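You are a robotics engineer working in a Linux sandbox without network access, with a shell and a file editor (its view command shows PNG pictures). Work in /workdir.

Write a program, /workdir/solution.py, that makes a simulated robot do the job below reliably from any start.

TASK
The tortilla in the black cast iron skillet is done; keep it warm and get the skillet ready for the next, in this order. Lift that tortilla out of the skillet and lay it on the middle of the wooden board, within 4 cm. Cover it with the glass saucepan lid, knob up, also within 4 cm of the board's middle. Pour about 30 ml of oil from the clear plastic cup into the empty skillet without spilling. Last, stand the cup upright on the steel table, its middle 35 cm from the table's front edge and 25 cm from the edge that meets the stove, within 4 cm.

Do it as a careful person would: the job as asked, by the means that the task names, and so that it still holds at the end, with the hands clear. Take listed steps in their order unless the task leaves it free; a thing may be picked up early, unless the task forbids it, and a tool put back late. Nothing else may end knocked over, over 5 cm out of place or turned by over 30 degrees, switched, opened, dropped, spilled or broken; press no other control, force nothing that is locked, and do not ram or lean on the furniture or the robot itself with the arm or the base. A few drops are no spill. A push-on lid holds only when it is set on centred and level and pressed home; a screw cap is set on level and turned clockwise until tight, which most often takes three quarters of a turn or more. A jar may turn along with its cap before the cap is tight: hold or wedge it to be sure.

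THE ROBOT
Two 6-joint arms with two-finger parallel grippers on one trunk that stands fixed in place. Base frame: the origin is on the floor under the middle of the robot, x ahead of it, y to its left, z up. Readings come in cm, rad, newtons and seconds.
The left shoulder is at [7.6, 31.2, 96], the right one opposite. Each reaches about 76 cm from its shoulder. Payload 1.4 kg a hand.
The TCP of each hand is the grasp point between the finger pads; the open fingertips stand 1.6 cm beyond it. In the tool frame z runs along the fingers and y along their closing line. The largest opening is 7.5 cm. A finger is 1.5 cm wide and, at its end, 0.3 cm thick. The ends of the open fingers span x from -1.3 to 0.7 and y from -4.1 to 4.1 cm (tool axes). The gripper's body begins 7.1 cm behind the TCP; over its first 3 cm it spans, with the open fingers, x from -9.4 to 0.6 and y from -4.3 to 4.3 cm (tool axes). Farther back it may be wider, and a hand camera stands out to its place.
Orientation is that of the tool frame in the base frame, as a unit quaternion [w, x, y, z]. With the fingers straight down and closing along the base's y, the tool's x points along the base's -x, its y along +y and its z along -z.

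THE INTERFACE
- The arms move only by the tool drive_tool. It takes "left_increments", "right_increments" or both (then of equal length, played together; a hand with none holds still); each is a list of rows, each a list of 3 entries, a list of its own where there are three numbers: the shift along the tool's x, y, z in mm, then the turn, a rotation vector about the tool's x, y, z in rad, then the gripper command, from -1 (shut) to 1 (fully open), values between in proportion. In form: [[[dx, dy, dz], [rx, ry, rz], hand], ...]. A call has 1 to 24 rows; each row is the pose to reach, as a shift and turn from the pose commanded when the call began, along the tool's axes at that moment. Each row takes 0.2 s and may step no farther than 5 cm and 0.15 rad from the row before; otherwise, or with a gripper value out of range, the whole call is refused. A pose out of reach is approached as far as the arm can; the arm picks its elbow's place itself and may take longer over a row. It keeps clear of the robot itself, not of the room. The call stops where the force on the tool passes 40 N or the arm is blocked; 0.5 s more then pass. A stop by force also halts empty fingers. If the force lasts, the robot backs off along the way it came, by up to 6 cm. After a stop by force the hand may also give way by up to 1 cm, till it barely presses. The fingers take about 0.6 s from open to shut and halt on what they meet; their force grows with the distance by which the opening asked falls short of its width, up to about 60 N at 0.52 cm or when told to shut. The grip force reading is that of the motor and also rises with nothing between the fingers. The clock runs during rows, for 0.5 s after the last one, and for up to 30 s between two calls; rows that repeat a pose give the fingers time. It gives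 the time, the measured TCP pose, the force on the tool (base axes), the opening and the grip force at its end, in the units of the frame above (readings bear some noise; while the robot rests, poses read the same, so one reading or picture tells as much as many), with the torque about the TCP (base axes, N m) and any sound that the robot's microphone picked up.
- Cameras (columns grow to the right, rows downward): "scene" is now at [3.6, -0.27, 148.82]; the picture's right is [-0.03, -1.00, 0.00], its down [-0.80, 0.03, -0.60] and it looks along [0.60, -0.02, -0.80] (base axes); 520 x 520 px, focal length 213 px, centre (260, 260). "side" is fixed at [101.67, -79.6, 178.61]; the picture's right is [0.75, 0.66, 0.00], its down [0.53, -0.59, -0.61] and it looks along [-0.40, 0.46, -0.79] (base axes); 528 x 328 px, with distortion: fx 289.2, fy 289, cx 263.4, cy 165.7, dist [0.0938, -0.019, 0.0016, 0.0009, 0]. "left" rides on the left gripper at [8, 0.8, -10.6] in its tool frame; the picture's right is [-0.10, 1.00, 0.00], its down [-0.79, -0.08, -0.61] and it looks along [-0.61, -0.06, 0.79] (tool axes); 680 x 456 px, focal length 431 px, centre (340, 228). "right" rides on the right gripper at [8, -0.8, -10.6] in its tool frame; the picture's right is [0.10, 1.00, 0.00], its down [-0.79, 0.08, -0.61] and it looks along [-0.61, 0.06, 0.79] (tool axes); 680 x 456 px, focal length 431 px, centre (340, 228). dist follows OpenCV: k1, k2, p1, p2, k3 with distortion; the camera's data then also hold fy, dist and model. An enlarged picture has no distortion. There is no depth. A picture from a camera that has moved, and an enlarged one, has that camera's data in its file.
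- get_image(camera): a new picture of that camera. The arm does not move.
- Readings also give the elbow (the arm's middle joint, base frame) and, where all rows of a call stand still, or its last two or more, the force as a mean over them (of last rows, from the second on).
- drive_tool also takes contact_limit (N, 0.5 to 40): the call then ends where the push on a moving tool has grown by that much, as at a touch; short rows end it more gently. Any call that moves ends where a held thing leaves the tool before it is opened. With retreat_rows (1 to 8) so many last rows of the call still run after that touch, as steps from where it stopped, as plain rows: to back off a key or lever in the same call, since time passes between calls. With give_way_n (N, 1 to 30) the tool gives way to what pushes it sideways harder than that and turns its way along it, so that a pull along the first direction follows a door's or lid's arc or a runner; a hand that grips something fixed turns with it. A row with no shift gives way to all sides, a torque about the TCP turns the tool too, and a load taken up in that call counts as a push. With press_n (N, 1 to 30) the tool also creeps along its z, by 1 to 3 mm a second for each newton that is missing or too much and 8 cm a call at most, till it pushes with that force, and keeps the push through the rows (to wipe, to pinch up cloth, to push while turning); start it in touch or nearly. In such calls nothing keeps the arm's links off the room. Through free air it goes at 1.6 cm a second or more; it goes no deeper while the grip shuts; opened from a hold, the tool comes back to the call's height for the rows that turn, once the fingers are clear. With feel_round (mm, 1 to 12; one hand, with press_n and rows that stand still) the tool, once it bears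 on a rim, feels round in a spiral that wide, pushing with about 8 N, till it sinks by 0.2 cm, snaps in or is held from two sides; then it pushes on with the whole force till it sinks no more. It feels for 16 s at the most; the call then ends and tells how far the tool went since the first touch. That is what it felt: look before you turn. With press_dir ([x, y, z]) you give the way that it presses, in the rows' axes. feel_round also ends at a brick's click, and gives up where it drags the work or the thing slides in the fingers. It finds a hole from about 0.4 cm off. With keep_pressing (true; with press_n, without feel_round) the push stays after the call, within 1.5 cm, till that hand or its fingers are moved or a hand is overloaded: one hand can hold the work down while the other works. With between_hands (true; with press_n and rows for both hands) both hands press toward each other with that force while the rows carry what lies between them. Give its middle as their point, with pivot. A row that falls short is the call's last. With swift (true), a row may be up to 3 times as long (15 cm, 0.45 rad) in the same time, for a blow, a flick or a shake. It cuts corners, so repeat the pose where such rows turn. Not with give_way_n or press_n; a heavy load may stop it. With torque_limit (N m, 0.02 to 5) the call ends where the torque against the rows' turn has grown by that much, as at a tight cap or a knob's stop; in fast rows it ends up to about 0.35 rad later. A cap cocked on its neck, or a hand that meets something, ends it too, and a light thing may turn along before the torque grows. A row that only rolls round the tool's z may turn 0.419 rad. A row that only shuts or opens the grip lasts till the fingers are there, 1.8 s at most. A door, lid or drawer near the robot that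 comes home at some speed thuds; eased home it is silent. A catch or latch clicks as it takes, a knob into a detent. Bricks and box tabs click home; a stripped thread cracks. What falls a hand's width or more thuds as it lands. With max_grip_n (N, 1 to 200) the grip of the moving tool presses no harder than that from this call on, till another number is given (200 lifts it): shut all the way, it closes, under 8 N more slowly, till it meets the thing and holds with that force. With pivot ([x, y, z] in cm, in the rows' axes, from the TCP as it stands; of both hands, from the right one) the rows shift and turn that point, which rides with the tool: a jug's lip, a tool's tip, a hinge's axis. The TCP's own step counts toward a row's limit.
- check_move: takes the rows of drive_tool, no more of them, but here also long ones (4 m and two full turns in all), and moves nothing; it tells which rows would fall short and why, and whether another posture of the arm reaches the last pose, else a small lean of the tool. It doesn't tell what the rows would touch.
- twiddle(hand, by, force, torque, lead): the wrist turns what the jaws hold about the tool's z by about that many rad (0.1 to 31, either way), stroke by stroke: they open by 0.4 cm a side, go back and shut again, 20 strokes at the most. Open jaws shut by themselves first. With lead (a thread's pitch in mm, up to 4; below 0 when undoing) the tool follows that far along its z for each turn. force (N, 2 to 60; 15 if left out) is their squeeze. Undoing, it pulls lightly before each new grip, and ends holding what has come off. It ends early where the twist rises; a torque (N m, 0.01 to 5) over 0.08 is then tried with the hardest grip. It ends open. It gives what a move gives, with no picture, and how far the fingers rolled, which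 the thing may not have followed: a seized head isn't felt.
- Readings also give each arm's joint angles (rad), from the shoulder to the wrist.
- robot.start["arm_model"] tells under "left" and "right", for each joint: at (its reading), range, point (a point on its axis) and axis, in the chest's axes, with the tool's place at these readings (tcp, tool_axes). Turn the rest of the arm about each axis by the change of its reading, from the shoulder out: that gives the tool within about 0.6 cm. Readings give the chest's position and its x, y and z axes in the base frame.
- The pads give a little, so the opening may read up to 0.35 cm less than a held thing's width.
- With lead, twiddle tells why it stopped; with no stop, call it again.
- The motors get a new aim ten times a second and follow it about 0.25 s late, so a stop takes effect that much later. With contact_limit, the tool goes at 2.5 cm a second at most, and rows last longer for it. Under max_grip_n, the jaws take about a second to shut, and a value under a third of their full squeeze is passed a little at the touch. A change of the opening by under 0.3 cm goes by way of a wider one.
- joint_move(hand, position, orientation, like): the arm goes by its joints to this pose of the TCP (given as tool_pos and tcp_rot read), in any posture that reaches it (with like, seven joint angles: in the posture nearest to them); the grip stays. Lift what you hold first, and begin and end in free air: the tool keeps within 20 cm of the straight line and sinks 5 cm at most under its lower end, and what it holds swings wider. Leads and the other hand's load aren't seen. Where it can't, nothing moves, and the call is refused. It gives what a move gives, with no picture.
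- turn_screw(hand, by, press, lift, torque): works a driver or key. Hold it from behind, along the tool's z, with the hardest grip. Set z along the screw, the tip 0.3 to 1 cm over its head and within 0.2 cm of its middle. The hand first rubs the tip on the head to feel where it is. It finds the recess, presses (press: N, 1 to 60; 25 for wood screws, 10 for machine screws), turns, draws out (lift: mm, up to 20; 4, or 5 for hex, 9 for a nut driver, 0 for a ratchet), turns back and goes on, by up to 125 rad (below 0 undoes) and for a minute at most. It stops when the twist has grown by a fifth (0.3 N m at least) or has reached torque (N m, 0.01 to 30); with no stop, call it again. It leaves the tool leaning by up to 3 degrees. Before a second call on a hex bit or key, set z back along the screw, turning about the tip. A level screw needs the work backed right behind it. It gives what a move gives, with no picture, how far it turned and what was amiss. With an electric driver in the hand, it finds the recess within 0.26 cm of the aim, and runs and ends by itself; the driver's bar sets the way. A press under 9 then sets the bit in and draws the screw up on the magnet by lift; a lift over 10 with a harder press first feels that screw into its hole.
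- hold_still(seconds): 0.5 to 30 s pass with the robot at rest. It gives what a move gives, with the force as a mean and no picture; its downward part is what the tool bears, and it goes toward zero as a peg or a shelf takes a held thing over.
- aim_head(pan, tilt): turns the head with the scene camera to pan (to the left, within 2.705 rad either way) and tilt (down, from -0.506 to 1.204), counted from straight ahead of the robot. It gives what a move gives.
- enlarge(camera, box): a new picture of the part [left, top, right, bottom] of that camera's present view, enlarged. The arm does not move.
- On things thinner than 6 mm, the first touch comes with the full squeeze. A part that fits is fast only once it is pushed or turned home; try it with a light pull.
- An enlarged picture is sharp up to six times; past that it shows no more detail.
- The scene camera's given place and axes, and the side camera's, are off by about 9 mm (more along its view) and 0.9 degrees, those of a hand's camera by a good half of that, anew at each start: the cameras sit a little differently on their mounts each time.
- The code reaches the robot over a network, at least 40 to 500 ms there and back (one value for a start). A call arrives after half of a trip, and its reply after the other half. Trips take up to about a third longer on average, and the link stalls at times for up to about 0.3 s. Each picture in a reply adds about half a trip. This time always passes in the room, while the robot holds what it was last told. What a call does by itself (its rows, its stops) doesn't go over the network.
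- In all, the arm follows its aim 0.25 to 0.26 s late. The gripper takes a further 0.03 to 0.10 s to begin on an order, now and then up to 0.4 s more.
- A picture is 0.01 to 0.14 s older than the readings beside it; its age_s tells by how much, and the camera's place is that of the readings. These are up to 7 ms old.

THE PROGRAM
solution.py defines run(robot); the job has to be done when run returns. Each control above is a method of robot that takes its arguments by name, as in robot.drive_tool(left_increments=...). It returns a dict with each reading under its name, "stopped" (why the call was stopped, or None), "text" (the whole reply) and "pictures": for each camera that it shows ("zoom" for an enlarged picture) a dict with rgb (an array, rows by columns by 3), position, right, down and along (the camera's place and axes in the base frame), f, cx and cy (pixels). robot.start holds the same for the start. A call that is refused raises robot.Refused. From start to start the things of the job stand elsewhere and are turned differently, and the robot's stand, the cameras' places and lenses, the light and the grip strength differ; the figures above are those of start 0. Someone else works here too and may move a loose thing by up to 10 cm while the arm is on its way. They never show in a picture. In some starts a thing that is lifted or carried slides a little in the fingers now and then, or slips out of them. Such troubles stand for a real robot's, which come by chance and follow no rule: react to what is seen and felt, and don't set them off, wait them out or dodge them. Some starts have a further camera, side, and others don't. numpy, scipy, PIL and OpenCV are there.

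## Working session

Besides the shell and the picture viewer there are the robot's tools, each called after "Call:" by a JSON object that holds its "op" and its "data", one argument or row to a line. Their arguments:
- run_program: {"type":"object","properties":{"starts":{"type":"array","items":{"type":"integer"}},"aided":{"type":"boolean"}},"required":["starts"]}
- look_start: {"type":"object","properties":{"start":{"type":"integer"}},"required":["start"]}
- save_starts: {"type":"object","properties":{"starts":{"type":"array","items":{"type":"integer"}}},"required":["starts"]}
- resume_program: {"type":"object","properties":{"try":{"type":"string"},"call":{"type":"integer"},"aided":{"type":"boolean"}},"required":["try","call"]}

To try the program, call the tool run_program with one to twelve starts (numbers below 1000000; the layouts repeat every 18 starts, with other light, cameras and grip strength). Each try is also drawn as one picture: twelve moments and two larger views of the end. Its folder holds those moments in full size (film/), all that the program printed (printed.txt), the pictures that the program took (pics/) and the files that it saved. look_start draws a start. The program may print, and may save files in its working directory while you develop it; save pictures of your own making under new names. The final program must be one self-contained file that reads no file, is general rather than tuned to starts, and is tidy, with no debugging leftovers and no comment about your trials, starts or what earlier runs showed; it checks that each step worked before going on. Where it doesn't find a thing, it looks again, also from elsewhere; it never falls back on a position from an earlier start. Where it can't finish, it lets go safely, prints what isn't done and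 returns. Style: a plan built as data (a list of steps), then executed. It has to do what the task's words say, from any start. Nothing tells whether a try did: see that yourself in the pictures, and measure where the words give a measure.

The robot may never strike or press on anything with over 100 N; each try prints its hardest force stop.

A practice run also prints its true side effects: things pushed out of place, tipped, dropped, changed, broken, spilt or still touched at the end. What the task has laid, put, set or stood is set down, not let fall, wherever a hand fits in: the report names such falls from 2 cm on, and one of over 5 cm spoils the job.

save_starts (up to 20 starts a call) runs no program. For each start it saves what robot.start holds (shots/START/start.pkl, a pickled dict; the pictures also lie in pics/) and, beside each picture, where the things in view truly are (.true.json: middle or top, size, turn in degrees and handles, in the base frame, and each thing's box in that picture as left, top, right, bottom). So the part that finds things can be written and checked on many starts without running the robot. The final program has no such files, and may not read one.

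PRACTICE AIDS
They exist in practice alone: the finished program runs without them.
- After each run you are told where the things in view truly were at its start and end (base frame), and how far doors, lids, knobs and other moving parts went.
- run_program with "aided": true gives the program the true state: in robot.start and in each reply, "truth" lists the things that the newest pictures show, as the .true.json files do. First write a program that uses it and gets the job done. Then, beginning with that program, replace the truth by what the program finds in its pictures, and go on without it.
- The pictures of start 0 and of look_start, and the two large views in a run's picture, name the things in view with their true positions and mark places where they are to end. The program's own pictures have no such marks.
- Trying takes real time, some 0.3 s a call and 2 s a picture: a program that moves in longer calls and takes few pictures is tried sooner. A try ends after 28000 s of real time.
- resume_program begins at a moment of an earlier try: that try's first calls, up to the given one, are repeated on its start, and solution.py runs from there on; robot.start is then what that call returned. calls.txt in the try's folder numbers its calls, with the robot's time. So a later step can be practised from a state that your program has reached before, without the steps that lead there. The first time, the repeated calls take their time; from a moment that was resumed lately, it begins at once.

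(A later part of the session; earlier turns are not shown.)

```bash
cd /workdir && cat src/30_view.py src/40_things.py src/50_kitchen.py
```

```text
# ---------------------------------------------------------------- pictures

class View:
    """A picture with its camera. `fix` corrects the camera's axes, in the camera's own frame."""

    def __init__(self, picture, fix=np.eye(3)):
        self.rgb = np.asarray(picture["rgb"], np.float32)
        self.eye = np.asarray(picture["position"], float)
        self.axes = np.column_stack([picture["right"], picture["down"], picture["along"]]) @ fix
        self.f = float(picture["f"])
        self.middle = np.array([picture["cx"], picture["cy"]]) - 0.5

    def project(self, points):
        d = (np.asarray(points, float) - self.eye) @ self.axes
        return self.middle + self.f * d[..., :2] / np.maximum(d[..., 2:], 1e-3)

    def ray(self, pixels):
        d = (np.asarray(pixels, float) - self.middle) / self.f
        return d @ self.axes[:, :2].T + self.axes[:, 2]

    def on_plane(self, pixels, z):
        d = self.ray(pixels)
        return self.eye + d * (z - self.eye[2]) / d[..., 2:]

    def scale(self, point):
        """Pixels to the cm at a point."""
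        return self.f / np.linalg.norm(point - self.eye)

    def sample(self, image, points, outside=0.0):
        """Values of `image` at a table (rows by columns) of points."""
        uv = self.project(points).astype(np.float32)
        return cv2.remap(image, uv[..., 0], uv[..., 1], cv2.INTER_LINEAR,
                         borderMode=cv2.BORDER_CONSTANT, borderValue=(outside,) * 4)

    def logs(self, blur=0.7):
        """The picture as logarithms, in which light and colour cast are mere offsets."""
        return np.log(cv2.GaussianBlur(self.rgb, (0, 0), blur) + 6)

    def edges(self, blur):
        """Each pixel's edge as a vector of at most unit length, at twice the angle of its normal."""
        logs = self.logs(blur)
        logs = np.dstack([logs, 1.5 * (logs[..., 1] - logs[..., 2])])
        gx, gy = cv2.Sobel(logs, -1, 1, 0), cv2.Sobel(logs, -1, 0, 1)
        xx, yy, xy = (gx * gx).sum(2), (gy * gy).sum(2), (gx * gy).sum(2)
        return np.dstack([xx - yy, 2 * xy]) / (xx + yy + 2 * np.median(xx + yy) + 1e-6)[..., None]


def grid(centre, half, step):
    """Points of a level square round `centre`."""
    ticks = np.arange(-half, half + step / 2, step)
    x, y = np.meshgrid(ticks, ticks, indexing="ij")
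    return centre + np.dstack([x, y, 0 * x])


def circle(radius, z, count=60, span=(0, 2 * np.pi)):
    """An arc round the vertical axis, as points and their tangents."""
    a = span[0] + (span[1] - span[0]) * (np.arange(count) + 0.5) / count
    return np.stack([np.column_stack([radius * np.cos(a), radius * np.sin(a), np.full(count, z)]),
                     np.column_stack([-np.sin(a), np.cos(a), np.zeros(count)])], axis=1)


def segment(start, end, count=15):
    points = np.linspace(start, end, count)
    return np.stack([points, np.tile(unit(end - start), (count, 1))], axis=1)


def agreement(view, edges, outline, places):
    """How well the picture's edges follow an outline set at each of the places: 1 at best, 0 by chance."""
    scores = []
    for part in np.array_split(places.reshape(-1, 3), 1 + places.size // 12000):
        points = part[:, None] + outline[:, 0]
        along = view.project(points + 0.05 * outline[:, 1]) - view.project(points)
        tx, ty = along[..., 0], along[..., 1]
        seen = view.sample(edges, points)
        scores.append((((ty * ty - tx * tx) * seen[..., 0] - 2 * tx * ty * seen[..., 1])
                       / (tx * tx + ty * ty + 1e-12)).mean(1))
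    return np.concatenate(scores).reshape(places.shape[:-1])


def peaks(scores, places, count, spacing):
    """The best places, no two nearer than `spacing`."""
    scores, places = scores.ravel().copy(), places.reshape(-1, 3)
    found = []
    for _ in range(count):
        best = int(np.argmax(scores))
        found.append(places[best])
        scores[np.linalg.norm(places - places[best], axis=1) < spacing] = -np.inf
    return found


def blobs(mask, least):
    """Masks of the connected patches of at least `least` pixels, the largest first."""
    count, labels, stats, _ = cv2.connectedComponentsWithStats(mask.astype(np.uint8), connectivity=4)
    order = sorted(range(1, count), key=lambda i: -stats[i, cv2.CC_STAT_AREA])
    return [labels == i for i in order if stats[i, cv2.CC_STAT_AREA] >= least]


def disc(size):
    return cv2.getStructuringElement(cv2.MORPH_ELLIPSE, (size, size))


def opened(mask, size):
    return cv2.morphologyEx(mask.astype(np.uint8), cv2.MORPH_OPEN, disc(size)) > 0


def grown(mask, size):
    return cv2.dilate(mask.astype(np.uint8), disc(size)) > 0


# ---------------------------------------------------------------- finding things in a picture

TABLE_TOP, EDGE_ROUNDING = 90.0, 1.3
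BOARD_SIZE, BOARD_TOP = np.array([25.0, 36.0]), TABLE_TOP + 2.2
TORTILLA_RADIUS = 7.0
SKILLET_RADIUS, SKILLET_HEIGHT, SKILLET_FLOOR = 12.9, 4.7, TABLE_TOP + 0.5
HANDLE_END, HANDLE_HEIGHT = 25.4, 6.8
FLOOR_RADIUS, FLOOR_STEP, PUDDLE_DEPTH = 9.6, 0.12, 0.27
LID_RADIUS, KNOB_RADIUS, KNOB_HEIGHT = 9.0, 2.17, 5.2
CUP_RADIUS, CUP_FOOT_RADIUS, CUP_HEIGHT = 5.8, 4.3, 7.7
FINGER_TIP, HAND_CAMERA = np.array([0.4, 0.0, 1.45]), np.array([8.0, 0.0, -10.6])


def rectangle(size):
    corners = [at(size * signs / 2, 0) for signs in np.array([(1, 1), (1, -1), (-1, -1), (-1, 1)])]
    return np.concatenate([segment(a, b, 22)[1:-1] for a, b in zip(corners, corners[1:] + corners[:1])])


OUTLINES = {
    "board": rectangle(BOARD_SIZE),
    "tortilla": circle(TORTILLA_RADIUS, 0.1),
    "skillet": np.concatenate([circle(SKILLET_RADIUS, SKILLET_HEIGHT, 100), circle(10.9, 0.5, 30)]),
    "lid": np.concatenate([circle(LID_RADIUS, 1.0), circle(KNOB_RADIUS, KNOB_HEIGHT, 30)]),
    "cup": np.concatenate([circle(CUP_RADIUS, CUP_HEIGHT - 0.1), circle(4.6, 1.8, 30)]),
}


def turned(outline, angle):
    return outline @ turn(UP, angle).T


def match(view, edges, outline, guess, half):
    """The place within `half` cm of the guess at which the outline fits best, and how well it does."""
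    places = grid(guess, half, 0.3)
    scores = agreement(view, edges, outline, places)
    places = grid(places.reshape(-1, 3)[scores.argmax()], 0.7, 0.07)
    scores = agreement(view, edges, outline, places)
    weights = np.maximum(scores - scores.max() + 0.08, 0)
    return np.tensordot(weights, places, 2) / weights.sum(), float(scores.max())


def wood(view, places):
    """How much redder than its surroundings the picture is at these places."""
    logs = view.logs(1.0)
    redness = logs[..., 0] - logs[..., 1]
    return view.sample(redness - np.median(redness), places)


def spot_boards(view, centre, half):
    """Middle and turn of each board-sized patch of wood."""
    step = 0.5
    places = grid(at(centre, BOARD_TOP - 1), half, step)
    found = []
    for patch in blobs(opened(wood(view, places) > 0.08, 7), 0.4 * BOARD_SIZE.prod() / step ** 2):
        middle, sides, angle = cv2.minAreaRect(places[patch][:, :2].astype(np.float32))
        angle = rad(angle) + (np.pi / 2 if sides[0] > sides[1] else 0)
        found.append((at(middle, BOARD_TOP), (angle + np.pi / 2) % np.pi - np.pi / 2))
    return found


def handle_direction(view, edges, skillet):
    side = np.array([(15.0, 0.87, 4.75), (22.7, 1.45, 5.7), (HANDLE_END, 0.6, 6.4)])
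    side = np.concatenate([segment(side[0], side[1], 12), segment(side[1], side[2], 4)])
    sides = np.concatenate([side, side * [1, -1, 1]])
    angles = rad(np.arange(0, 360, 1.5))
    scores = [agreement(view, edges, turned(sides, a), skillet[None])[0] for a in angles]
    return float(angles[np.argmax(gaussian_filter(scores, 1, mode="wrap"))])


def first_edge(view, start, outward, length):
    """The first straight edge of the table top beyond `start`, as a point on it and its outward normal."""
    brightness = view.logs().mean(2)
    across, along = np.arange(0, 32, 0.1), np.linspace(-length / 2, length / 2, 80)
    trials = []
    for angle in outward + rad(np.arange(-6, 6.1, 0.5)):
        places = start + across[:, None, None] * heading(angle) + along[:, None] * heading(angle + np.pi / 2)
        strip = view.sample(brightness, places, np.nan)
        steps = np.abs(np.median(np.nan_to_num(strip[5:] - strip[:-5]), axis=1))
        trials.append(((steps ** 2).sum(), angle, steps))
    _, angle, steps = max(trials, key=lambda trial: trial[0])
    strong = np.flatnonzero(steps > 0.22)
    if len(strong) == 0:
        return None
    return start + (across[strong[0]] + EDGE_ROUNDING) * heading(angle), heading(angle)


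def spot_fingertip(view, p, R):
    """The pixel of the tip of the shut fingers, which stand dark before the board."""
    tip = p + R @ FINGER_TIP
    pixel, scale = view.project(tip), view.scale(tip)
    way = unit(pixel - view.project(p - 2 * R[:, 2]))
    brightness = view.logs(1.5)[..., 0]
    rows, columns = np.nonzero(opened(brightness < np.percentile(brightness, 80) - 0.55, 5))
    offsets = (np.column_stack([columns, rows]) - pixel) / scale
    ahead, aside = offsets @ way, offsets @ [-way[1], way[0]]
    near = (np.abs(ahead) < 3) & (np.abs(aside) < 2.6)
    if near.sum() < 0.3 * scale ** 2:
        return None
    end = near & (ahead > ahead[near].max() - 0.12)
    if np.ptp(aside[end]) > 0.9 or ahead[end].max() > 2.8 or np.abs(aside[end]).max() > 2.4:
        return None
    return pixel + scale * offsets[end].mean(0)


def oil_depth(view, edges, cup):
    """How deep the oil stands in an upright cup."""
    depths = np.arange(0.4, 4.5, 0.04)
    scores = [agreement(view, edges, circle(cup_radius(depth), depth, 60), cup[None])[0] for depth in depths]
    return float(depths[np.argmax(gaussian_filter(scores, 1.5))])


def cup_radius(height):
    return CUP_FOOT_RADIUS + 0.16 * height


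def yellowness(view, places):
    """How yellow and how bright the picture is at these places."""
    logs = view.logs(1.5)
    return np.moveaxis(view.sample(np.dstack([logs[..., :2].mean(2) - logs[..., 2], logs.mean(2)]), places), 2, 0)


def puddle_radius(view, dry, skillet, hidden):
    """Radius of the oil in the skillet. `dry` is the yellowness of its empty floor; `hidden` outlines the cup."""
    places = grid(at(skillet, SKILLET_FLOOR), FLOOR_RADIUS, FLOOR_STEP)
    yellow, bright = yellowness(view, places) - dry
    cover = np.zeros(view.rgb.shape[:2], np.float32)
    cv2.fillConvexPoly(cover, cv2.convexHull(view.project(hidden).astype(np.int32)), 1.0)
    distance = np.linalg.norm(places[..., :2] - skillet[:2], axis=2)
    seen = (distance < FLOOR_RADIUS) & ~grown(view.sample(cover, places) > 0.5, 11)
    seen &= ~grown(bright < np.median(bright[seen]) - 0.35, 5)
    yellow -= np.median(yellow[seen & (distance > FLOOR_RADIUS - 1.5)])
    votes = np.clip(yellow / 0.033 - 1, -1, 1) * seen - 0.05
    best, radius = 2.0 / FLOOR_STEP ** 2, 0.0
    for steps in range(int(1.5 / FLOOR_STEP), int(FLOOR_RADIUS / FLOOR_STEP)):
        sums = cv2.filter2D(votes, -1, disc(2 * steps + 1).astype(np.float32), borderType=cv2.BORDER_CONSTANT)
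        if sums[distance < 4].max() > best:
            best, radius = sums[distance < 4].max(), (steps + 0.3) * FLOOR_STEP
    return radius


# ---------------------------------------------------------------- looking round

class Link:
    """The robot, with its newest readings."""

    def __init__(self, robot):
        self.robot, self.state = robot, robot.start

    def call(self, name, **arguments):
        reply = getattr(self.robot, name)(**arguments)
        if "left_tool_pos" in reply:
            self.state = reply
        return reply


class Head:
    """The head camera. It turns to what it looks at, so that one correction of its axes holds everywhere."""

    def __init__(self, link):
        picture = link.robot.start["pictures"]["scene"]
        self.link, self.fix, self.aim = link, np.eye(3), None
        self.eye, self.f = np.array(picture["position"], float), picture["f"]
        self.middle = int(picture["cx"]), int(picture["cy"])

    def look(self, point, radius):
        """An enlarged view of `radius` cm round the point."""
        d = point - self.eye
        aim = float(np.arctan2(d[1], d[0])), float(min(1.2, np.arctan2(-d[2], np.hypot(d[0], d[1]))))
        if aim != self.aim:
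            self.link.call("aim_head", pan=aim[0], tilt=aim[1])
            self.aim = aim
        (x, y), half = self.middle, int(min(*self.middle, self.f * radius / np.linalg.norm(d)))
        reply = self.link.call("enlarge", camera="scene", box=[x - half, y - half, x + half, y + half])
        return View(reply["pictures"]["zoom"], self.fix)

    def line_up(self, view, pixel, point):
        """Corrects the axes so that this pixel of the view shows the point."""
        seen, true = unit(view.ray(pixel)) @ view.axes, unit(point - view.eye) @ view.axes
        self.fix = self.fix @ from_rotvec(np.cross(seen, true))


class Kitchen:
    """Finds the things of the job, and keeps where they were last seen."""

    SIZES = {"board": 22, "skillet": 19, "tortilla": 9, "lid": 11, "cup": 8}
    BLURS = {"board": 0.17, "skillet": 0.14, "tortilla": 0.25, "lid": 0.11, "cup": 0.08}
    SURE = {"board": 0.55, "skillet": 0.52, "tortilla": 0.7, "lid": 0.56, "cup": 0.54}
    OUTLOOKS = [((58, -14), 66), ((58, -50), 42), ((58, 22), 42), ((78, -14), 42)]

    def __init__(self, head, clear_view):
        self.head, self.clear_view = head, clear_view
        self.places = {}
        self.board_turn = self.handle_turn = 0.0
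        self.view = self.edges = None

    def outline(self, name):
        return turned(OUTLINES[name], self.board_turn if name == "board" else 0.0)

    def resting(self, name, points):
        """The points, set to the height at which the thing would rest there."""
        points = np.array(points, float)
        z = np.full(points.shape[:-1], BOARD_TOP if name == "board" else TABLE_TOP)
        if name in ("tortilla", "lid") and "board" in self.places:
            local = (points - self.places["board"]) @ turn(UP, self.board_turn)
            z = np.where(np.all(np.abs(local[..., :2]) < BOARD_SIZE / 2, axis=-1), BOARD_TOP, z)
        if name == "tortilla" and "skillet" in self.places:
            inside = np.linalg.norm((points - self.places["skillet"])[..., :2], axis=-1) < SKILLET_RADIUS
            z = np.where(inside, SKILLET_FLOOR, z)
        points[..., 2] = z
        return points

    def look(self, name, place, radius):
        point = place + (0 if name == "board" else 2.5) * UP
        self.view = self.head.look(point, radius)
        self.edges = self.view.edges(max(0.8, self.BLURS[name] * self.view.scale(point)))

    def inspect(self, name, guess, half=3.0):
        """Looks closely within `half` cm of the guess, and notes the thing if it is there."""
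        self.look(name, guess, self.SIZES[name] + half)
        place, score = match(self.view, self.edges, self.outline(name), guess, half)
        if name == "board":
            trials = [(*match(self.view, self.edges, turned(OUTLINES[name], angle), place, 2.0), angle)
                      for angle in self.board_turn + rad(np.arange(-4, 4.1))]
            place, score, self.board_turn = max(trials, key=lambda trial: trial[1])
        if score < self.SURE[name]:
            return False
        self.places[name] = self.resting(name, self.view.on_plane(self.view.project(place),
                                                                  self.resting(name, place)[2]))
        return True

    def candidates(self, name, centre, radius):
        """The likeliest places of the thing in a wide view."""
        self.look(name, at(centre, TABLE_TOP), radius)
        if name == "board":
            for place, self.board_turn in spot_boards(self.view, centre, radius):
                yield place
            return
        places = self.resting(name, grid(at(centre, TABLE_TOP), radius, 0.5).reshape(-1, 3))
        places = places[(places[:, 0] > 25) & (places[:, 0] < 95)]
        if name in ("lid", "cup") and "skillet" in self.places:
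            places = places[np.linalg.norm(places - self.places["skillet"], axis=1) > SKILLET_RADIUS + 3]
        yield from peaks(agreement(self.view, self.edges, OUTLINES[name], places), places, 2, 6.0)

    def search(self, name):
        """Looks where the thing was last seen, then round there, then all over the table and the stove."""
        last = self.places.get(name)
        if last is not None and self.inspect(name, last):
            return True
        for centre, radius in ([] if last is None else [(last, self.SIZES[name] + 16)]) + self.OUTLOOKS:
            if any(self.inspect(name, guess) for guess in self.candidates(name, centre, radius)):
                return True
        return False

    def find(self, name):
        if not self.search(name):
            self.clear_view()
            if not self.search(name):
                raise Trouble(f"the {name} is not to be seen")
        return self.places[name]

    def still_there(self, name):
        """Whether what the hand leaves visible of the thing lies where it was last seen."""
        place = self.places[name]
        self.look(name, place, self.SIZES[name] + 3)
        return agreement(self.view, self.edges, self.outline(name), grid(place, 0.6, 0.15)).max() > 0.25

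    def find_handle(self):
        self.look("skillet", self.places["skillet"], HANDLE_END + 2)
        self.handle_turn = handle_direction(self.view, self.edges, self.places["skillet"])

    def find_cup_spot(self):
        """The spot for the cup, measured from the table's front edge and its edge at the stove."""
        board = self.places["board"]
        for radius, back in ((60, 0), (48, 5), (66, 10)):
            view = self.head.look(at(board + [12, 8, 0], TABLE_TOP), radius)
            front = first_edge(view, at(board + [6 + back, 40, 0], TABLE_TOP), np.pi, 36)
            stove = first_edge(view, at(board + [32, 4 + back, 0], TABLE_TOP), -np.pi / 2, 34)
            if front and stove and abs(front[1] @ stove[1]) < 0.06:
                sides = [front[0] @ front[1] - CUP_FROM_FRONT, stove[0] @ stove[1] - CUP_FROM_STOVE]
                return at(np.linalg.solve([front[1][:2], stove[1][:2]], sides), TABLE_TOP)
        raise Trouble("the table's edges are not to be seen")

    def obstacles(self, without=None):
        """Points on the tops of the things that a low hand might meet."""
        x, y = np.meshgrid(*(np.linspace(-side / 2, side / 2, 20) for side in BOARD_SIZE))
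        handle = [segment(np.array([SKILLET_RADIUS, side, SKILLET_HEIGHT]),
                          np.array([HANDLE_END, side, HANDLE_HEIGHT]))[:, 0] for side in (-1.4, 1.4)]
        shapes = {
            "board": turned(np.column_stack([x.ravel(), y.ravel(), 0 * x.ravel()]), self.board_turn),
            "skillet": np.vstack([circle(SKILLET_RADIUS, SKILLET_HEIGHT)[:, 0],
                                  turned(np.vstack(handle), self.handle_turn)]),
            "lid": np.vstack([circle(r, z)[:, 0] for r, z in ((LID_RADIUS, 1.5), (6, 2.8), (KNOB_RADIUS, 5.8))]),
            "cup": circle(CUP_RADIUS, CUP_HEIGHT)[:, 0],
        }
        return np.vstack([shape + self.places[name] for name, shape in shapes.items()
                          if name != without and name in self.places])
```

```bash
cd /workdir && cat src/55_grips.py src/70_job.py dev/hook.py dev/off.py dev/x1.py
```

```text
# ---------------------------------------------------------------- choosing poses

PINCH_OFFSET = 2.8
CUP_GRIP_RADIUS, CUP_GRIP_HEIGHT, CUP_GRIP_AHEAD, CUP_WALL_SLOPE = 5.45, 6.7, 0.7, rad(10)


def pinch_pose(tortilla, azimuth, lean):
    """Open fingertips on the near half of a tortilla."""
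    return tortilla - PINCH_OFFSET * heading(azimuth) + 1.8 * UP, leaning(azimuth, lean)


def knob_pose(lid, azimuth, lean):
    """The knob of the lid between the pads."""
    R = leaning(azimuth, lean)
    return lid + KNOB_HEIGHT * UP + R @ [0.3, 0.0, -0.1], R


def wall_pose(cup, azimuth, lean):
    """The left wall of the cup between the pads."""
    ahead, left = heading(azimuth), heading(azimuth + np.pi / 2)
    p = cup + CUP_GRIP_RADIUS * left + CUP_GRIP_AHEAD * ahead + CUP_GRIP_HEIGHT * UP
    return p, turn(ahead, -CUP_WALL_SLOPE) @ leaning(azimuth, lean)


def pour_pose(lip, azimuth, lean, tilt):
    """The held cup tilted over its right lip, with that lip at the given point."""
    p, R = wall_pose(CUP_RADIUS * heading(azimuth + np.pi / 2) - CUP_HEIGHT * UP, azimuth, lean)
    tilting = turn(heading(azimuth), tilt)
    return lip + tilting @ p, tilting @ R


def held_cup(p, R, lean):
    """Points on the rim and the foot of a cup that the tool holds at (p, R)."""
    grip, axes = wall_pose(np.zeros(3), 0.0, lean)
    points = np.vstack([circle(CUP_RADIUS, CUP_HEIGHT)[:, 0], circle(CUP_FOOT_RADIUS, 0.0)[:, 0]])
    return p + (points - grip) @ axes @ R.T


def camera_room(obstacles, p, R):
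    """How far the hand's camera, its lowest part, stays from the table and the things on it."""
    camera = p + R @ HAND_CAMERA
    gaps = camera - obstacles
    gaps[:, 2] = np.maximum(gaps[:, 2], 0)
    return min(camera[2] - TABLE_TOP, np.linalg.norm(gaps, axis=1).min())


def best_heading(arm, pose_at, place, lean, obstacles, turns, headroom=4.0):
    """Cost and azimuth of the least awkward way to take `pose_at(place, azimuth, lean)` within reach."""
    options = []
    for offset in turns:
        azimuth = arm.chain.azimuth(place) + rad(offset)
        p, R = pose_at(place, azimuth, lean)
        options.append((abs(offset) / 60 + max(0.0, 4.5 - camera_room(obstacles, p, R)) ** 2, azimuth, p, R))
    best = np.inf, None
    for cost, azimuth, p, R in sorted(options, key=lambda option: option[0]):
        if cost < best[0] and (slack := arm.chain.slack(p + headroom * UP, R)) > 0:
            best = min(best, (cost + 3 * max(0.0, 0.55 - slack), azimuth), key=lambda option: option[0])
    return best


def best_grip(arm, pose_at, places, leans, obstacles, turns, headroom=4.0):
    """One lean that serves at all the places, and the azimuth for each of them."""
    best = np.inf, None, None
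    for lean in leans:
        cost, azimuths = (lean - leans[0]) / 15, []
        for place in places:
            if cost < best[0]:
                more, azimuth = best_heading(arm, pose_at, place, rad(lean), obstacles, turns, headroom)
                cost, azimuths = cost + more, azimuths + [azimuth]
        if cost < best[0]:
            best = cost, rad(lean), azimuths
    if best[1] is None:
        raise Trouble(f"the {arm.hand} hand does not reach there")
    return best[1:]


# ---------------------------------------------------------------- the job

class Cook:
    """The steps of the job and their checks."""

    def __init__(self, robot):
        link = Link(robot)
        self.link, self.head = link, Head(link)
        self.left, self.right = Arm(link, "left"), Arm(link, "right")
        self.kitchen = Kitchen(self.head, self.clear_view)
        self.held = {}
        self.cup_spot = self.cup_lean = self.dry_floor = None
        self.poured = 0.0

    # ------------------------------------------------------------ common moves

    def clear_view(self, swing=1.25):
        for arm in (self.right, self.left):
            if arm not in self.held:
                arm.park(swing)

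    def clear_hands(self):
        self.clear_view(swing=0.9)

    def come_over(self, arm, name, plan, back_off):
        """Brings the hand over a thing, going by `plan`, and follows it if it has been moved meanwhile."""
        for attempt in range(4):
            place = self.kitchen.places[name]
            hover, result = plan(place)
            arm.move(*hover, pace=0.45 if arm in self.held else 0.8)
            if self.kitchen.still_there(name):
                return result
            back_off()
            if apart(self.kitchen.find(name), place) < 1.0:
                arm.move(*hover, pace=0.45 if arm in self.held else 0.8)
                return result
        raise Trouble(f"the {name} does not stay put")

    def check_hold(self, arm, name, least, most):
        if not least < arm.gap() < most:
            self.held.pop(arm, None)
            raise Trouble(f"the {name} is not in the fingers")

    def set_down(self, arm, p, R, opening):
        """Lowers what the hand holds till it stands, with the tool at (p, R), and lets go."""
        arm.descend(p, R, (3.5, 2.6, 1.8, 1.2), pace=0.2)
        for _ in range(7):
            here = arm.pose()[0]
            arm.lead_to(at(p, here[2] - 0.5), R, pace=0.1)
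            sunk = here[2] - arm.pose()[0][2]
            if here[2] - sunk < p[2] or arm.aim[0][2] < here[2] - 1.8 or (here[2] < p[2] + 0.8 and sunk < 0.12):
                break
        arm.fingers(opening)
        self.held.pop(arm, None)
        arm.rise(arm.TRAVEL_HEIGHT)

    # ------------------------------------------------------------ getting ready

    def line_up_head(self):
        """Shows the head a fingertip before the board, which ties what it sees to where the hands go."""
        arm, board = self.right, self.kitchen.find("board")
        arm.fingers(0)
        for shift in ((-4, -4), (0, 0), (2, -6)):
            p = at(board[:2] + shift, BOARD_TOP + 5)
            lean, (azimuth,) = best_grip(arm, lambda p, azimuth, lean: (p, leaning(azimuth, lean)), [p],
                                         range(6, 40, 3), self.kitchen.obstacles(), [0], headroom=6)
            arm.move(p + 6 * UP, leaning(azimuth, lean))
            arm.move(p)
            p, R = arm.pose()
            view = self.head.look(p, 8)
            pixel = spot_fingertip(view, p, R)
            arm.move(p + 6 * UP)
            if pixel is not None:
                self.head.line_up(view, pixel, p + R @ FINGER_TIP)
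                arm.grip = 1.0
                arm.park()
                return
        raise Trouble("the fingertip is not to be seen")

    def survey(self):
        for name in ("board", "skillet", "tortilla", "lid", "cup"):
            self.kitchen.find(name)
        self.kitchen.find_handle()
        self.cup_spot = self.kitchen.find_cup_spot()

    # ------------------------------------------------------------ the tortilla

    def pinch_tortilla(self):
        arm, kitchen = self.right, self.kitchen

        def plan(place):
            lean, (azimuth,) = best_grip(arm, pinch_pose, [place], range(20, 53, 3), kitchen.obstacles(),
                                         range(-30, 31, 10), headroom=3)
            p, R = pinch_pose(place, azimuth, lean)
            return arm.raised(p, R, arm.TRAVEL_HEIGHT - 1), (p, R)

        def back_off():
            arm.park()
            kitchen.find("skillet")

        p, R = self.come_over(arm, "tortilla", plan, back_off)
        if not arm.descend(p, R, (3.5, 2.2, 1.0)):
            raise Trouble("the fingers do not get down to the tortilla")
        press = dict(press_n=8, press_dir=(arm.aim[1].T @ -UP).tolist())
        arm.follow([arm.aim] * 12, **press)
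        arm.fingers(0, **press)
        arm.follow([arm.aim] * 3)
        self.held[arm] = "tortilla"
        arm.rise(arm.TRAVEL_HEIGHT)
        self.check_hold(arm, "tortilla", 0.1, 2.5)

    def lay_tortilla(self):
        arm, kitchen = self.right, self.kitchen
        self.pinch_tortilla()
        lifted = arm.aim

        def plan(board):
            lean, (azimuth,) = best_grip(arm, pinch_pose, [board], range(20, 53, 3), kitchen.obstacles(), [0])
            p, R = pinch_pose(board, azimuth, lean)
            return arm.raised(p, R, lifted[0][2]), (p + 0.3 * UP, R)

        p, R = self.come_over(arm, "board", plan, lambda: arm.move(*lifted, pace=0.45))
        self.check_hold(arm, "tortilla", 0.1, 2.5)
        arm.descend(p, R, (5.0, 2.5, 1.0, 0.0), pace=0.25)
        arm.fingers(7.5)
        self.held.pop(arm)
        arm.park()

    def tortilla_is_laid(self):
        board = self.kitchen.find("board")
        self.kitchen.places["tortilla"] = board
        return apart(self.kitchen.find("tortilla"), board) < 2.5

    # ------------------------------------------------------------ the lid

    def cover_tortilla(self):
        arm, kitchen = self.left, self.kitchen
        offset = kitchen.places["tortilla"] - kitchen.places["board"]
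        turns = range(-20, 21, 10)

        def fetch(lid):
            lean, (azimuth, _) = best_grip(arm, knob_pose, [lid, kitchen.places["board"] + offset],
                                           range(25, 66, 4), kitchen.obstacles("lid"), turns)
            p, R = knob_pose(lid, azimuth, lean)
            return arm.raised(p, R, p[2] + 7), (p, R, lean)

        kitchen.find("lid")
        p, R, lean = self.come_over(arm, "lid", fetch, arm.park)
        if not arm.descend(p, R, (3.5, 2.5, 1.6, 0.8, 0.0)):
            raise Trouble("the fingers do not get round the knob")
        arm.fingers(0)
        self.check_hold(arm, "lid", 3.3, 4.8)
        self.held[arm] = "lid"
        slack = (arm.pose()[0][2] - p[2]) * UP
        lifted = at(p, BOARD_TOP + KNOB_HEIGHT + 3.5), R
        arm.move(*lifted, pace=0.25)
        self.check_hold(arm, "lid", 3.3, 4.8)

        def bring(board):
            _, (azimuth,) = best_grip(arm, knob_pose, [board + offset], [np.degrees(lean)],
                                      kitchen.obstacles("lid"), turns)
            p, R = knob_pose(board + offset + slack, azimuth, lean)
            return (at(p, lifted[0][2]), R), (p, R)

        p, R = self.come_over(arm, "board", bring, lambda: arm.move(*lifted, pace=0.45))
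        self.check_hold(arm, "lid", 3.3, 4.8)
        self.set_down(arm, p, R, 7.5)
        kitchen.places["lid"] = kitchen.places["board"] + offset
        arm.park()

    def tortilla_is_covered(self):
        board, lid = self.kitchen.find("board"), self.kitchen.find("lid")
        return apart(lid, board) < 3.2

    # ------------------------------------------------------------ the oil

    def take_cup(self):
        arm, kitchen = self.right, self.kitchen

        def fetch(cup):
            lean, (azimuth, _) = best_grip(arm, wall_pose, [cup, self.cup_spot], range(48, 71, 2),
                                           kitchen.obstacles("cup"), range(-20, 61, 10), headroom=3)
            p, R = wall_pose(cup, azimuth, lean)
            return arm.raised(p, R, p[2] + 9), (p, R, lean)

        kitchen.find("cup")
        arm.grip = 0.1
        p, R, self.cup_lean = self.come_over(arm, "cup", fetch, arm.park)
        if not arm.descend(p, R, (3.5, 2.5, 1.6, 0.8, 0.0)):
            raise Trouble("the fingers do not get round the cup's wall")
        arm.fingers(0)
        self.check_hold(arm, "cup", 0.1, 1.2)
        self.held[arm] = "cup"
        self.cup_slack = (arm.pose()[0][2] - p[2]) * UP
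        arm.rise(TABLE_TOP + HANDLE_HEIGHT + CUP_GRIP_HEIGHT + 2.5, pace=0.3)
        self.check_hold(arm, "cup", 0.1, 1.2)

    def oil_in_skillet(self):
        skillet = self.kitchen.places["skillet"]
        view = self.head.look(skillet, 15)
        radius = puddle_radius(view, self.dry_floor, skillet, held_cup(*self.right.pose(), self.cup_lean))
        return np.pi * radius ** 2 * PUDDLE_DEPTH

    def pour_oil(self):
        arm, kitchen = self.right, self.kitchen
        skillet = kitchen.find("skillet")
        self.dry_floor = yellowness(self.head.look(skillet, 15), grid(at(skillet, SKILLET_FLOOR), FLOOR_RADIUS, FLOOR_STEP))
        self.take_cup()
        lean, tilt = self.cup_lean, rad(40)

        def plan(skillet):
            for offset in (0, 10, -10, 20, -20):
                azimuth = arm.chain.azimuth(skillet) + rad(offset)
                lips = [at(skillet, z) for z in (106, 103, 100, 100)]
                poses = [pour_pose(lip, azimuth, lean, rad(t)) for lip, t in zip(lips, (0, 38, 40, 66))]
                if all(arm.chain.slack(p, R) > 0.15 for p, R in poses):
                    break
            return poses[0], (lips[2], azimuth, poses[0], poses[1])

        (upright, (lip, azimuth, _, half)) = plan(kitchen.places["skillet"])
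        arm.move(*upright, pace=0.3)
        arm.move(*half, pace=0.4)
        print("skillet there", kitchen.still_there("skillet"))
        arm.move(*pour_pose(lip, azimuth, lean, tilt), pace=0.2)
        while tilt < rad(68):
            self.check_hold(arm, "cup", 0.1, 1.2)
            self.poured = self.oil_in_skillet()
            missing = OIL_WANTED - self.poured
            if missing < 2.5:
                break
            tilt += rad(np.clip(missing / 14, 0.4, 2.0))
            arm.follow(arm.sweep(*pour_pose(lip, azimuth, lean, tilt), 0.1) + [pour_pose(lip, azimuth, lean, tilt)] * 8)
        arm.move(*pour_pose(lip, azimuth, lean, tilt - rad(12)), pace=0.5)
        self.poured = self.oil_in_skillet()
        arm.move(*upright, pace=0.3)

    def oil_is_poured(self):
        return abs(self.poured - OIL_WANTED) < 8

    def stand_cup(self):
        arm, kitchen = self.right, self.kitchen
        if arm not in self.held:
            self.take_cup()
        _, (azimuth,) = best_grip(arm, wall_pose, [self.cup_spot], [np.degrees(self.cup_lean)],
                                  kitchen.obstacles("cup"), range(-20, 61, 10), headroom=3)
        p, R = wall_pose(self.cup_spot + self.cup_slack, azimuth, self.cup_lean)
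        arm.move(*arm.raised(p, R, arm.aim[0][2]), pace=0.3)
        self.check_hold(arm, "cup", 0.1, 1.2)
        self.set_down(arm, p, R, 4.1)
        kitchen.places["cup"] = self.cup_spot
        arm.park()

    def cup_is_in_place(self):
        return apart(self.kitchen.find("cup"), self.cup_spot) < 2.5

    def let_go(self):
        for arm in (self.right, self.left):
            if arm not in self.held:
                arm.fingers(7.5)
                arm.park()


PLAN = [
    ("take the hands out of the view", Cook.clear_hands, None),
    ("line the head camera up with the hands", Cook.line_up_head, None),
    ("find the things and the table's edges", Cook.survey, None),
    ("lay the tortilla on the middle of the board", Cook.lay_tortilla, Cook.tortilla_is_laid),
    ("cover the tortilla with the lid", Cook.cover_tortilla, Cook.tortilla_is_covered),
    ("pour the oil into the skillet", Cook.pour_oil, Cook.oil_is_poured),
    ("stand the cup on its spot", Cook.stand_cup, Cook.cup_is_in_place),
]


def run(robot):
    cook = Cook(robot)
    for title, do, check in PLAN:
        try:
            do(cook)
            print(title, check is None or check(cook))
        except Trouble as trouble:
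            print(title, "TROUBLE", trouble)
            return


# ---- development hook
import json, time, pickle, builtins
LOG = open("log.txt", "w")
def print(*a):
    builtins.print(*a, file=LOG, flush=True)
    if not str(a[0]).startswith(" ") and "True" != str(a[-1]): builtins.print(*a)
_puddle = puddle_radius
PUD = []
def puddle_radius(view, dry, skillet, hidden):
    r = _puddle(view, dry, skillet, hidden)
    PUD.append(dict(rgb=view.rgb.astype(np.uint8), eye=view.eye, axes=view.axes, f=view.f, middle=view.middle, skillet=skillet, hidden=hidden, r=r))
    PUD[0]["dry"] = dry
    pickle.dump(PUD, open("pud.pkl", "wb"))
    return r
np.set_printoptions(precision=2, suppress=True, linewidth=200)
T = {}
TN = {"board": "wooden board", "skillet": "cast iron skillet", "tortilla": "tortilla", "lid": "saucepan lid", "cup": "deli cup"}
N = [0]
def tru(name):
    t = T.get(TN[name])
    if t is None: return None
    c = np.array(t["centre"], float)
    return c - 6.4 * heading(rad(t["yaw"])) if name == "skillet" else c
def brief(name):
    t = T.get(TN[name])
    return "" if t is None else f"{name} {t['centre']} tilt {t.get('tilt')} z {t.get('foot_top_z', t.get('top_z'))} open {t.get('lies_open', '')}"
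_call = Link.call
def call(self, name, **kw):
    r = _call(self, name, **kw); N[0] += 1
    for t in r.get("truth") or []: T[t["name"]] = t
    if r["stopped"] or "out of reach" in r["text"]: print("   !!", N[0], name, r["stopped"], [l for l in r["text"].split("\n") if "reach" in l])
    return r
Link.call = call
def wrap(cls, name, after):
    f = getattr(cls, name)
    def g(self, *a, **k):
        r = f(self, *a, **k); after(self, r, *a, **k); return r
    setattr(cls, name, g)
LAST = {}
_match = match
def match(*a):
    r = _match(*a); LAST["score"] = max(LAST.get("score", 0), r[1]); return r
def _inspect(self, r, name, *a, **k):
    t = tru(name)
    print("   see", N[0], name, r, "%.2f" % LAST.pop("score"), self.places.get(name), "" if t is None or not r else (self.places[name] - t)[:2])
    if name == "cup" and r: 
        v = self.view; pickle.dump(dict(rgb=v.rgb.astype(np.uint8), eye=v.eye, axes=v.axes, f=v.f, middle=v.middle, cup=self.places[name]), open("cup%03d.pkl" % N[0], "wb"))
wrap(Kitchen, "inspect", _inspect)
def _still(self, r, name):
    print("   still", N[0], name, r, "%.2f" % agreement(self.view, self.edges, self.outline(name), grid(self.places[name], 0.6, 0.15)).max(), brief(name))
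wrap(Kitchen, "still_there", _still)
wrap(Kitchen, "find_cup_spot", lambda s, r: print("   spot", r, "handle", np.degrees(s.handle_turn)))
def _pose(a):
    p, R = a.pose(); return f"at {p} lead {a.aim[0] - p} dR {np.degrees(rotvec(a.aim[1] @ R.T))} F {a.reading('contact_force')} gap {a.gap()}"
wrap(Arm, "lead_to", lambda a, r, p, R, *x, **k: print("     lead", N[0], a.hand, "miss", r, np.degrees(rotvec(R @ a.pose()[1].T)), _pose(a)))
def _fing(a, r, o, **k):
    print("   fingers", N[0], a.hand, o, _pose(a)); print("      ", brief("lid") if a.hand == "left" else brief("tortilla") + " | " + brief("cup"))
wrap(Arm, "fingers", _fing)
wrap(Cook, "check_hold", lambda c, r, a, name, *k: print("   hold", N[0], _pose(a), brief(name)))
_best = best_grip
def best_grip(arm, f, places, leans, obs, *a, **k):
    t = time.process_time(); r = _best(arm, f, places, leans, obs, *a, **k)
    print("   grip", f.__name__, round(np.degrees(r[0])), [round(np.degrees(z - arm.chain.azimuth(p))) for z, p in zip(r[1], places)], [round(float(camera_room(obs, *f(p, z, r[0]))), 1) for z, p in zip(r[1], places)], "%.1fs" % (time.process_time() - t)); return r
best_grip.__name__ = "best_grip"
def _oil(c, r):
    p, R = c.right.pose(); up = R @ wall_pose(np.zeros(3), 0.0, c.cup_lean)[1].T @ UP
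    print("   oil", N[0], "t=%.1f" % c.link.state["time"], "%.1f ml" % r, "tilt %.1f" % np.degrees(np.arccos(up[2])), brief("cup"))
wrap(Cook, "oil_in_skillet", _oil)
_run = run
def run(robot):
    for t in robot.start.get("truth") or []: T[t["name"]] = t
    _run(robot)
import json,glob,os,sys,time
for f in sorted(glob.glob('/workdir/src/[0-5]*.py')): exec(open(f).read())
from PIL import Image
np.set_printoptions(precision=2,suppress=True,linewidth=200)
def load(f):
    f=f.replace('.png','')
    d=json.load(open(f+'.json')); d['rgb']=np.array(Image.open(f+'.png').convert('RGB')); return d
RUNS=sorted(glob.glob('/workdir/runs/010_start*'))
def show(ims,name='/workdir/pics/a.png',cols=4,size=400):
    ims=[np.clip(np.nan_to_num(np.asarray(i,float)),0,255).astype(np.uint8) for i in ims]
    ims=[np.dstack([i]*3) if i.ndim==2 else i for i in ims]
    ims=[cv2.resize(i,(size,int(size*i.shape[0]/i.shape[1])),interpolation=cv2.INTER_AREA) for i in ims]
    h=max(i.shape[0] for i in ims); W=np.zeros((h*((len(ims)+cols-1)//cols),cols*size,3),np.uint8)
    for k,i in enumerate(ims): W[k//cols*h:k//cols*h+i.shape[0],k%cols*size:(k%cols+1)*size]=i
    Image.fromarray(W).save(name)
def dots(v,P,col=(255,0,0),im=None,r=1):
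    im=np.ascontiguousarray(v.rgb.astype(np.uint8)) if im is None else im
    for u in v.project(P).reshape(-1,2): cv2.circle(im,(int(round(u[0])),int(round(u[1]))),r,col,-1)
    return im
def keep(name,pic,**more):
    cv2.imwrite(name+'.png',pic['rgb'][...,::-1])
    d={k:(v.tolist() if hasattr(v,'tolist') else v) for k,v in pic.items() if k!='rgb'}; d['T']={k:T[k] for k in TN.values() if k in T}; d.update(more)
    json.dump(d,open(name+'.json','w'))
def run(robot):
    for t in robot.start.get("truth") or []: T[t["name"]] = t
    c=Cook(robot); a=c.right; L=c.link; a.park()
    t=at(tru('tortilla'),90.5); az=a.chain.azimuth(t)
    for lean in range(20,53,3):
        p,R=pinch_pose(t,az,rad(lean))
        if a.chain.slack(p+3*UP,R)>0.35: break
    print(' lean',lean)
    a.move(*a.raised(p,R,103)); keep('h0',L.call('get_image',camera='right')['pictures']['right'],pose=[x.tolist() for x in a.pose()])
    a.descend(p,R,(3.5,2.5)); keep('h1',L.call('get_image',camera='right')['pictures']['right'],pose=[x.tolist() for x in a.pose()])
    u=heading(az); a.move(a.aim[0]-1.5*UP,pace=0.3)
    def rep(tag):
        q,Q=a.pose(); tip=q+1.6*Q[:,2]
        print(' ',tag,'roll %.2f'%np.degrees(np.arcsin(Q[2,1])),'tipz %.2f'%tip[2],'M %.2f'%(np.array(a.reading('moment'))@u),'Fz',a.reading('contact_force')[2],'pitch %.1f'%np.degrees(np.arccos(-Q[2,2])), (tip-t)[:2])
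    rep('free')
    Rc=a.aim[1]
    def roll(d,n=4):
        nonlocal Rc
        rows=[[[0,0,0],(Rc.T@u*rad(d)*min(1,(k+1)/2)).tolist(),1.0] for k in range(n)]
        r=L.call('drive_tool',right_increments=rows,press_n=8,press_dir=(Rc.T@-UP).tolist(),pivot=[0,0,1.6]); Rc=turn(u,rad(d))@Rc; return r
    r=roll(0,12); rep('press'); print(' ',r['text'][:600].replace('\n',' / '))
    tot=0
    for d in [-2]*5+[2]*10+[-2]*10:
        roll(d); tot+=d; rep('cmd %d'%tot)
    print(' ',brief('tortilla'))
```

```bash
cd /workdir && ls runs | tail -30; for s in 113 120 0; do echo == $s; grep -E "cmd|free|press" runs/015_start$s/log.txt | cut -c1-200; done
```

```text
002_start0
003_start0
004_start0
005_start0
006_start0
007_start0
008_start0
009_start0
010_start21
010_start22
010_start23
010_start24
010_start26
010_start27
010_start32
010_start37
011_start0
012_start0
013_start0
014_start109
014_start111
014_start113
014_start116
014_start120
014_start122
015_start0
015_start113
015_start120
== 113
  free roll 0.18 tipz 91.20 M 0.02 Fz 3.2 pitch 25.5 [-1.9   0.72]
  press roll 0.35 tipz 90.89 M 0.16 Fz 6.5 pitch 29.9 [-0.7   0.44]
  cmd -2 roll -0.79 tipz 90.92 M 0.26 Fz 7.7 pitch 31.3 [-0.24  0.43]
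  cmd -4 roll -2.66 tipz 91.01 M 0.28 Fz 8.2 pitch 32.4 [0.16 0.37]
  cmd -6 roll -4.76 tipz 91.09 M 0.33 Fz 9.1 pitch 34.0 [0.53 0.28]
  cmd -8 roll -6.39 tipz 91.16 M 0.37 Fz 9.5 pitch 34.7 [0.69 0.24]
  cmd -10 roll -8.33 tipz 91.28 M 0.34 Fz 7.5 pitch 35.5 [0.82 0.24]
  cmd -8 roll -7.83 tipz 91.23 M 0.25 Fz 9.8 pitch 35.6 [0.92 0.05]
  cmd -6 roll -5.83 tipz 91.13 M 0.27 Fz 9.6 pitch 35.7 [1.05 0.02]
  cmd -4 roll -3.75 tipz 91.00 M 0.25 Fz 9.6 pitch 35.5 [1.13 0.01]
  cmd -2 roll -1.58 tipz 90.88 M 0.23 Fz 9.9 pitch 35.5 [1.19 0.01]
  cmd 0 roll 0.38 tipz 90.76 M 0.25 Fz 10.0 pitch 35.6 [ 1.24 -0.02]
  cmd 2 roll 1.66 tipz 90.71 M -0.11 Fz 9.2 pitch 35.8 [ 1.27 -0.08]
  cmd 4 roll 2.39 tipz 90.76 M -0.43 Fz 8.8 pitch 36.2 [ 1.37 -0.23]
  cmd 6 roll 4.22 tipz 90.87 M -0.48 Fz 9.5 pitch 37.1 [ 1.55 -0.46]
  cmd 8 roll 5.70 tipz 91.00 M -0.49 Fz 10.8 pitch 37.7 [ 1.63 -0.54]
  cmd 10 roll 7.92 tipz 91.16 M -0.46 Fz 9.4 pitch 38.3 [ 1.6  -0.56]
  cmd 8 roll 6.79 tipz 91.08 M -0.37 Fz 10.5 pitch 38.6 [ 1.83 -0.63]
  cmd 6 roll 5.03 tipz 90.97 M -0.38 Fz 10.6 pitch 38.3 [ 1.89 -0.66]
  cmd 4 roll 3.00 tipz 90.79 M -0.34 Fz 9.5 pitch 37.9 [ 1.91 -0.67]
  cmd 2 roll 1.63 tipz 90.69 M -0.04 Fz 9.2 pitch 37.8 [ 1.93 -0.55]
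  cmd 0 roll 0.99 tipz 90.70 M 0.38 Fz 11.0 pitch 37.9 [ 1.93 -0.51]
  cmd -2 roll -0.78 tipz 90.77 M 0.41 Fz 9.8 pitch 38.0 [ 1.99 -0.46]
  cmd -4 roll -2.36 tipz 90.88 M 0.38 Fz 10.8 pitch 38.2 [ 2.09 -0.44]
  cmd -6 roll -4.34 tipz 90.97 M 0.42 Fz 11.2 pitch 38.8 [ 2.15 -0.43]
  cmd -8 roll -6.01 tipz 91.07 M 0.41 Fz 10.0 pitch 38.9 [ 2.14 -0.4 ]
  cmd -10 roll -8.45 tipz 91.18 M 0.49 Fz 11.7 pitch 39.7 [ 2.24 -0.34]
== 120
  free roll -0.05 tipz 92.01 M -0.08 Fz 4.5 pitch 33.0 [-1.33  0.33]
  press roll -0.51 tipz 91.90 M -0.16 Fz 4.3 pitch 37.2 [-0.23 -0.11]
  cmd -2 roll -2.36 tipz 91.80 M -0.00 Fz 8.0 pitch 37.9 [ 0.07 -0.11]
  cmd -4 roll -3.04 tipz 91.81 M 0.27 Fz 9.0 pitch 39.3 [ 0.44 -0.08]
  cmd -6 roll -4.43 tipz 91.92 M 0.34 Fz 7.9 pitch 40.3 [ 0.75 -0.01]
  cmd -8 roll -5.98 tipz 92.03 M 0.39 Fz 8.1 pitch 41.4 [1.01 0.03]
  cmd -10 roll -7.97 tipz 92.15 M 0.39 Fz 9.9 pitch 42.2 [1.22 0.09]
  cmd -8 roll -7.32 tipz 92.10 M 0.23 Fz 6.4 pitch 42.7 [ 1.38 -0.06]
  cmd -6 roll -5.25 tipz 91.96 M 0.32 Fz 10.3 pitch 42.9 [ 1.58 -0.07]
  cmd -4 roll -3.42 tipz 91.78 M 0.20 Fz 7.1 pitch 42.6 [ 1.52 -0.15]
  cmd -2 roll -2.41 tipz 91.74 M -0.17 Fz 11.5 pitch 42.5 [ 1.51 -0.11]
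  cmd 0 roll -1.13 tipz 91.79 M -0.34 Fz 7.8 pitch 42.5 [ 1.5  -0.15]
  cmd 2 roll 0.34 tipz 91.86 M -0.45 Fz 11.3 pitch 42.8 [ 1.54 -0.2 ]
  cmd 4 roll 2.13 tipz 91.95 M -0.39 Fz 10.7 pitch 43.0 [ 1.56 -0.26]
  cmd 6 roll 4.16 tipz 92.12 M -0.46 Fz 11.5 pitch 43.4 [ 1.61 -0.32]
  cmd 8 roll 6.41 tipz 92.22 M -0.38 Fz 11.5 pitch 44.0 [ 1.68 -0.4 ]
  cmd 10 roll 8.05 tipz 92.32 M -0.40 Fz 13.2 pitch 44.6 [ 1.79 -0.5 ]
  cmd 8 roll 7.50 tipz 92.29 M -0.15 Fz 10.1 pitch 44.4 [ 1.83 -0.25]
  cmd 6 roll 6.33 tipz 92.26 M 0.00 Fz 10.1 pitch 44.1 [ 1.79 -0.45]
  cmd 4 roll 3.30 tipz 92.07 M -0.12 Fz 8.1 pitch 43.3 [ 1.56 -0.71]
  cmd 2 roll 0.81 tipz 91.92 M -0.10 Fz 11.3 pitch 43.0 [ 1.51 -0.71]
  cmd 0 roll -1.17 tipz 91.81 M -0.16 Fz 11.5 pitch 42.8 [ 1.49 -0.7 ]
  cmd -2 roll -2.67 tipz 91.70 M 0.16 Fz 10.1 pitch 42.6 [ 1.41 -0.72]
  cmd -4 roll -3.10 tipz 91.72 M 0.49 Fz 11.6 pitch 42.8 [ 1.42 -0.71]
  cmd -6 roll -4.81 tipz 91.83 M 0.52 Fz 10.3 pitch 42.9 [ 1.44 -0.63]
  cmd -8 roll -6.57 tipz 92.00 M 0.48 Fz 10.8 pitch 43.6 [ 1.48 -0.58]
  cmd -10 roll -8.50 tipz 92.13 M 0.45 Fz 9.9 pitch 44.2 [ 1.57 -0.45]
== 0
  free roll 0.20 tipz 91.58 M 0.02 Fz 2.7 pitch 19.9 [-2.14  0.57]
  press roll -0.15 tipz 90.44 M -0.02 Fz 7.0 pitch 22.9 [-1.11  0.27]
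  cmd -2 roll -0.98 tipz 90.39 M 0.35 Fz 7.3 pitch 24.2 [-0.73  0.29]
  cmd -4 roll -2.72 tipz 90.53 M 0.35 Fz 9.4 pitch 25.5 [-0.31  0.37]
  cmd -6 roll -4.77 tipz 90.60 M 0.35 Fz 9.7 pitch 26.3 [-0.12  0.34]
  cmd -8 roll -6.30 tipz 90.71 M 0.41 Fz 10.9 pitch 27.3 [0.11 0.32]
  cmd -10 roll -8.65 tipz 90.86 M 0.43 Fz 10.8 pitch 28.6 [0.33 0.32]
  cmd -8 roll -7.87 tipz 90.80 M 0.30 Fz 11.0 pitch 28.6 [0.45 0.19]
  cmd -6 roll -5.61 tipz 90.64 M 0.32 Fz 9.3 pitch 28.4 [0.52 0.17]
  cmd -4 roll -3.76 tipz 90.49 M 0.31 Fz 10.3 pitch 28.0 [0.57 0.19]
  cmd -2 roll -1.58 tipz 90.35 M 0.29 Fz 9.1 pitch 28.0 [0.62 0.21]
  cmd 0 roll -0.36 tipz 90.32 M -0.08 Fz 9.8 pitch 27.9 [0.61 0.13]
  cmd 2 roll 0.20 tipz 90.30 M -0.41 Fz 10.9 pitch 28.8 [ 0.88 -0.07]
  cmd 4 roll 2.02 tipz 90.40 M -0.50 Fz 11.3 pitch 29.1 [ 0.95 -0.15]
  cmd 6 roll 4.04 tipz 90.54 M -0.50 Fz 11.1 pitch 29.4 [ 0.94 -0.15]
  cmd 8 roll 6.20 tipz 90.70 M -0.59 Fz 11.6 pitch 30.4 [ 1.1  -0.28]
  cmd 10 roll 8.20 tipz 90.83 M -0.52 Fz 10.2 pitch 30.9 [ 1.08 -0.29]
  cmd 8 roll 7.62 tipz 90.80 M -0.32 Fz 8.9 pitch 30.7 [ 1.13 -0.18]
  cmd 6 roll 5.14 tipz 90.63 M -0.34 Fz 10.4 pitch 30.2 [ 1.24 -0.29]
  cmd 4 roll 3.03 tipz 90.48 M -0.35 Fz 11.3 pitch 30.0 [ 1.25 -0.36]
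  cmd 2 roll 1.19 tipz 90.31 M -0.41 Fz 10.0 pitch 29.9 [ 1.3  -0.37]
  cmd 0 roll -0.42 tipz 90.22 M -0.03 Fz 11.8 pitch 29.9 [ 1.36 -0.28]
  cmd -2 roll -0.85 tipz 90.24 M 0.29 Fz 10.2 pitch 29.8 [ 1.36 -0.17]
  cmd -4 roll -2.38 tipz 90.32 M 0.48 Fz 11.4 pitch 29.9 [ 1.31 -0.16]
  cmd -6 roll -4.22 tipz 90.43 M 0.49 Fz 10.2 pitch 30.3 [ 1.4  -0.15]
  cmd -8 roll -6.49 tipz 90.59 M 0.49 Fz 10.1 pitch 31.1 [ 1.46 -0.12]
  cmd -10 roll -8.78 tipz 90.72 M 0.47 Fz 12.1 pitch 31.6 [ 1.45 -0.08]
```

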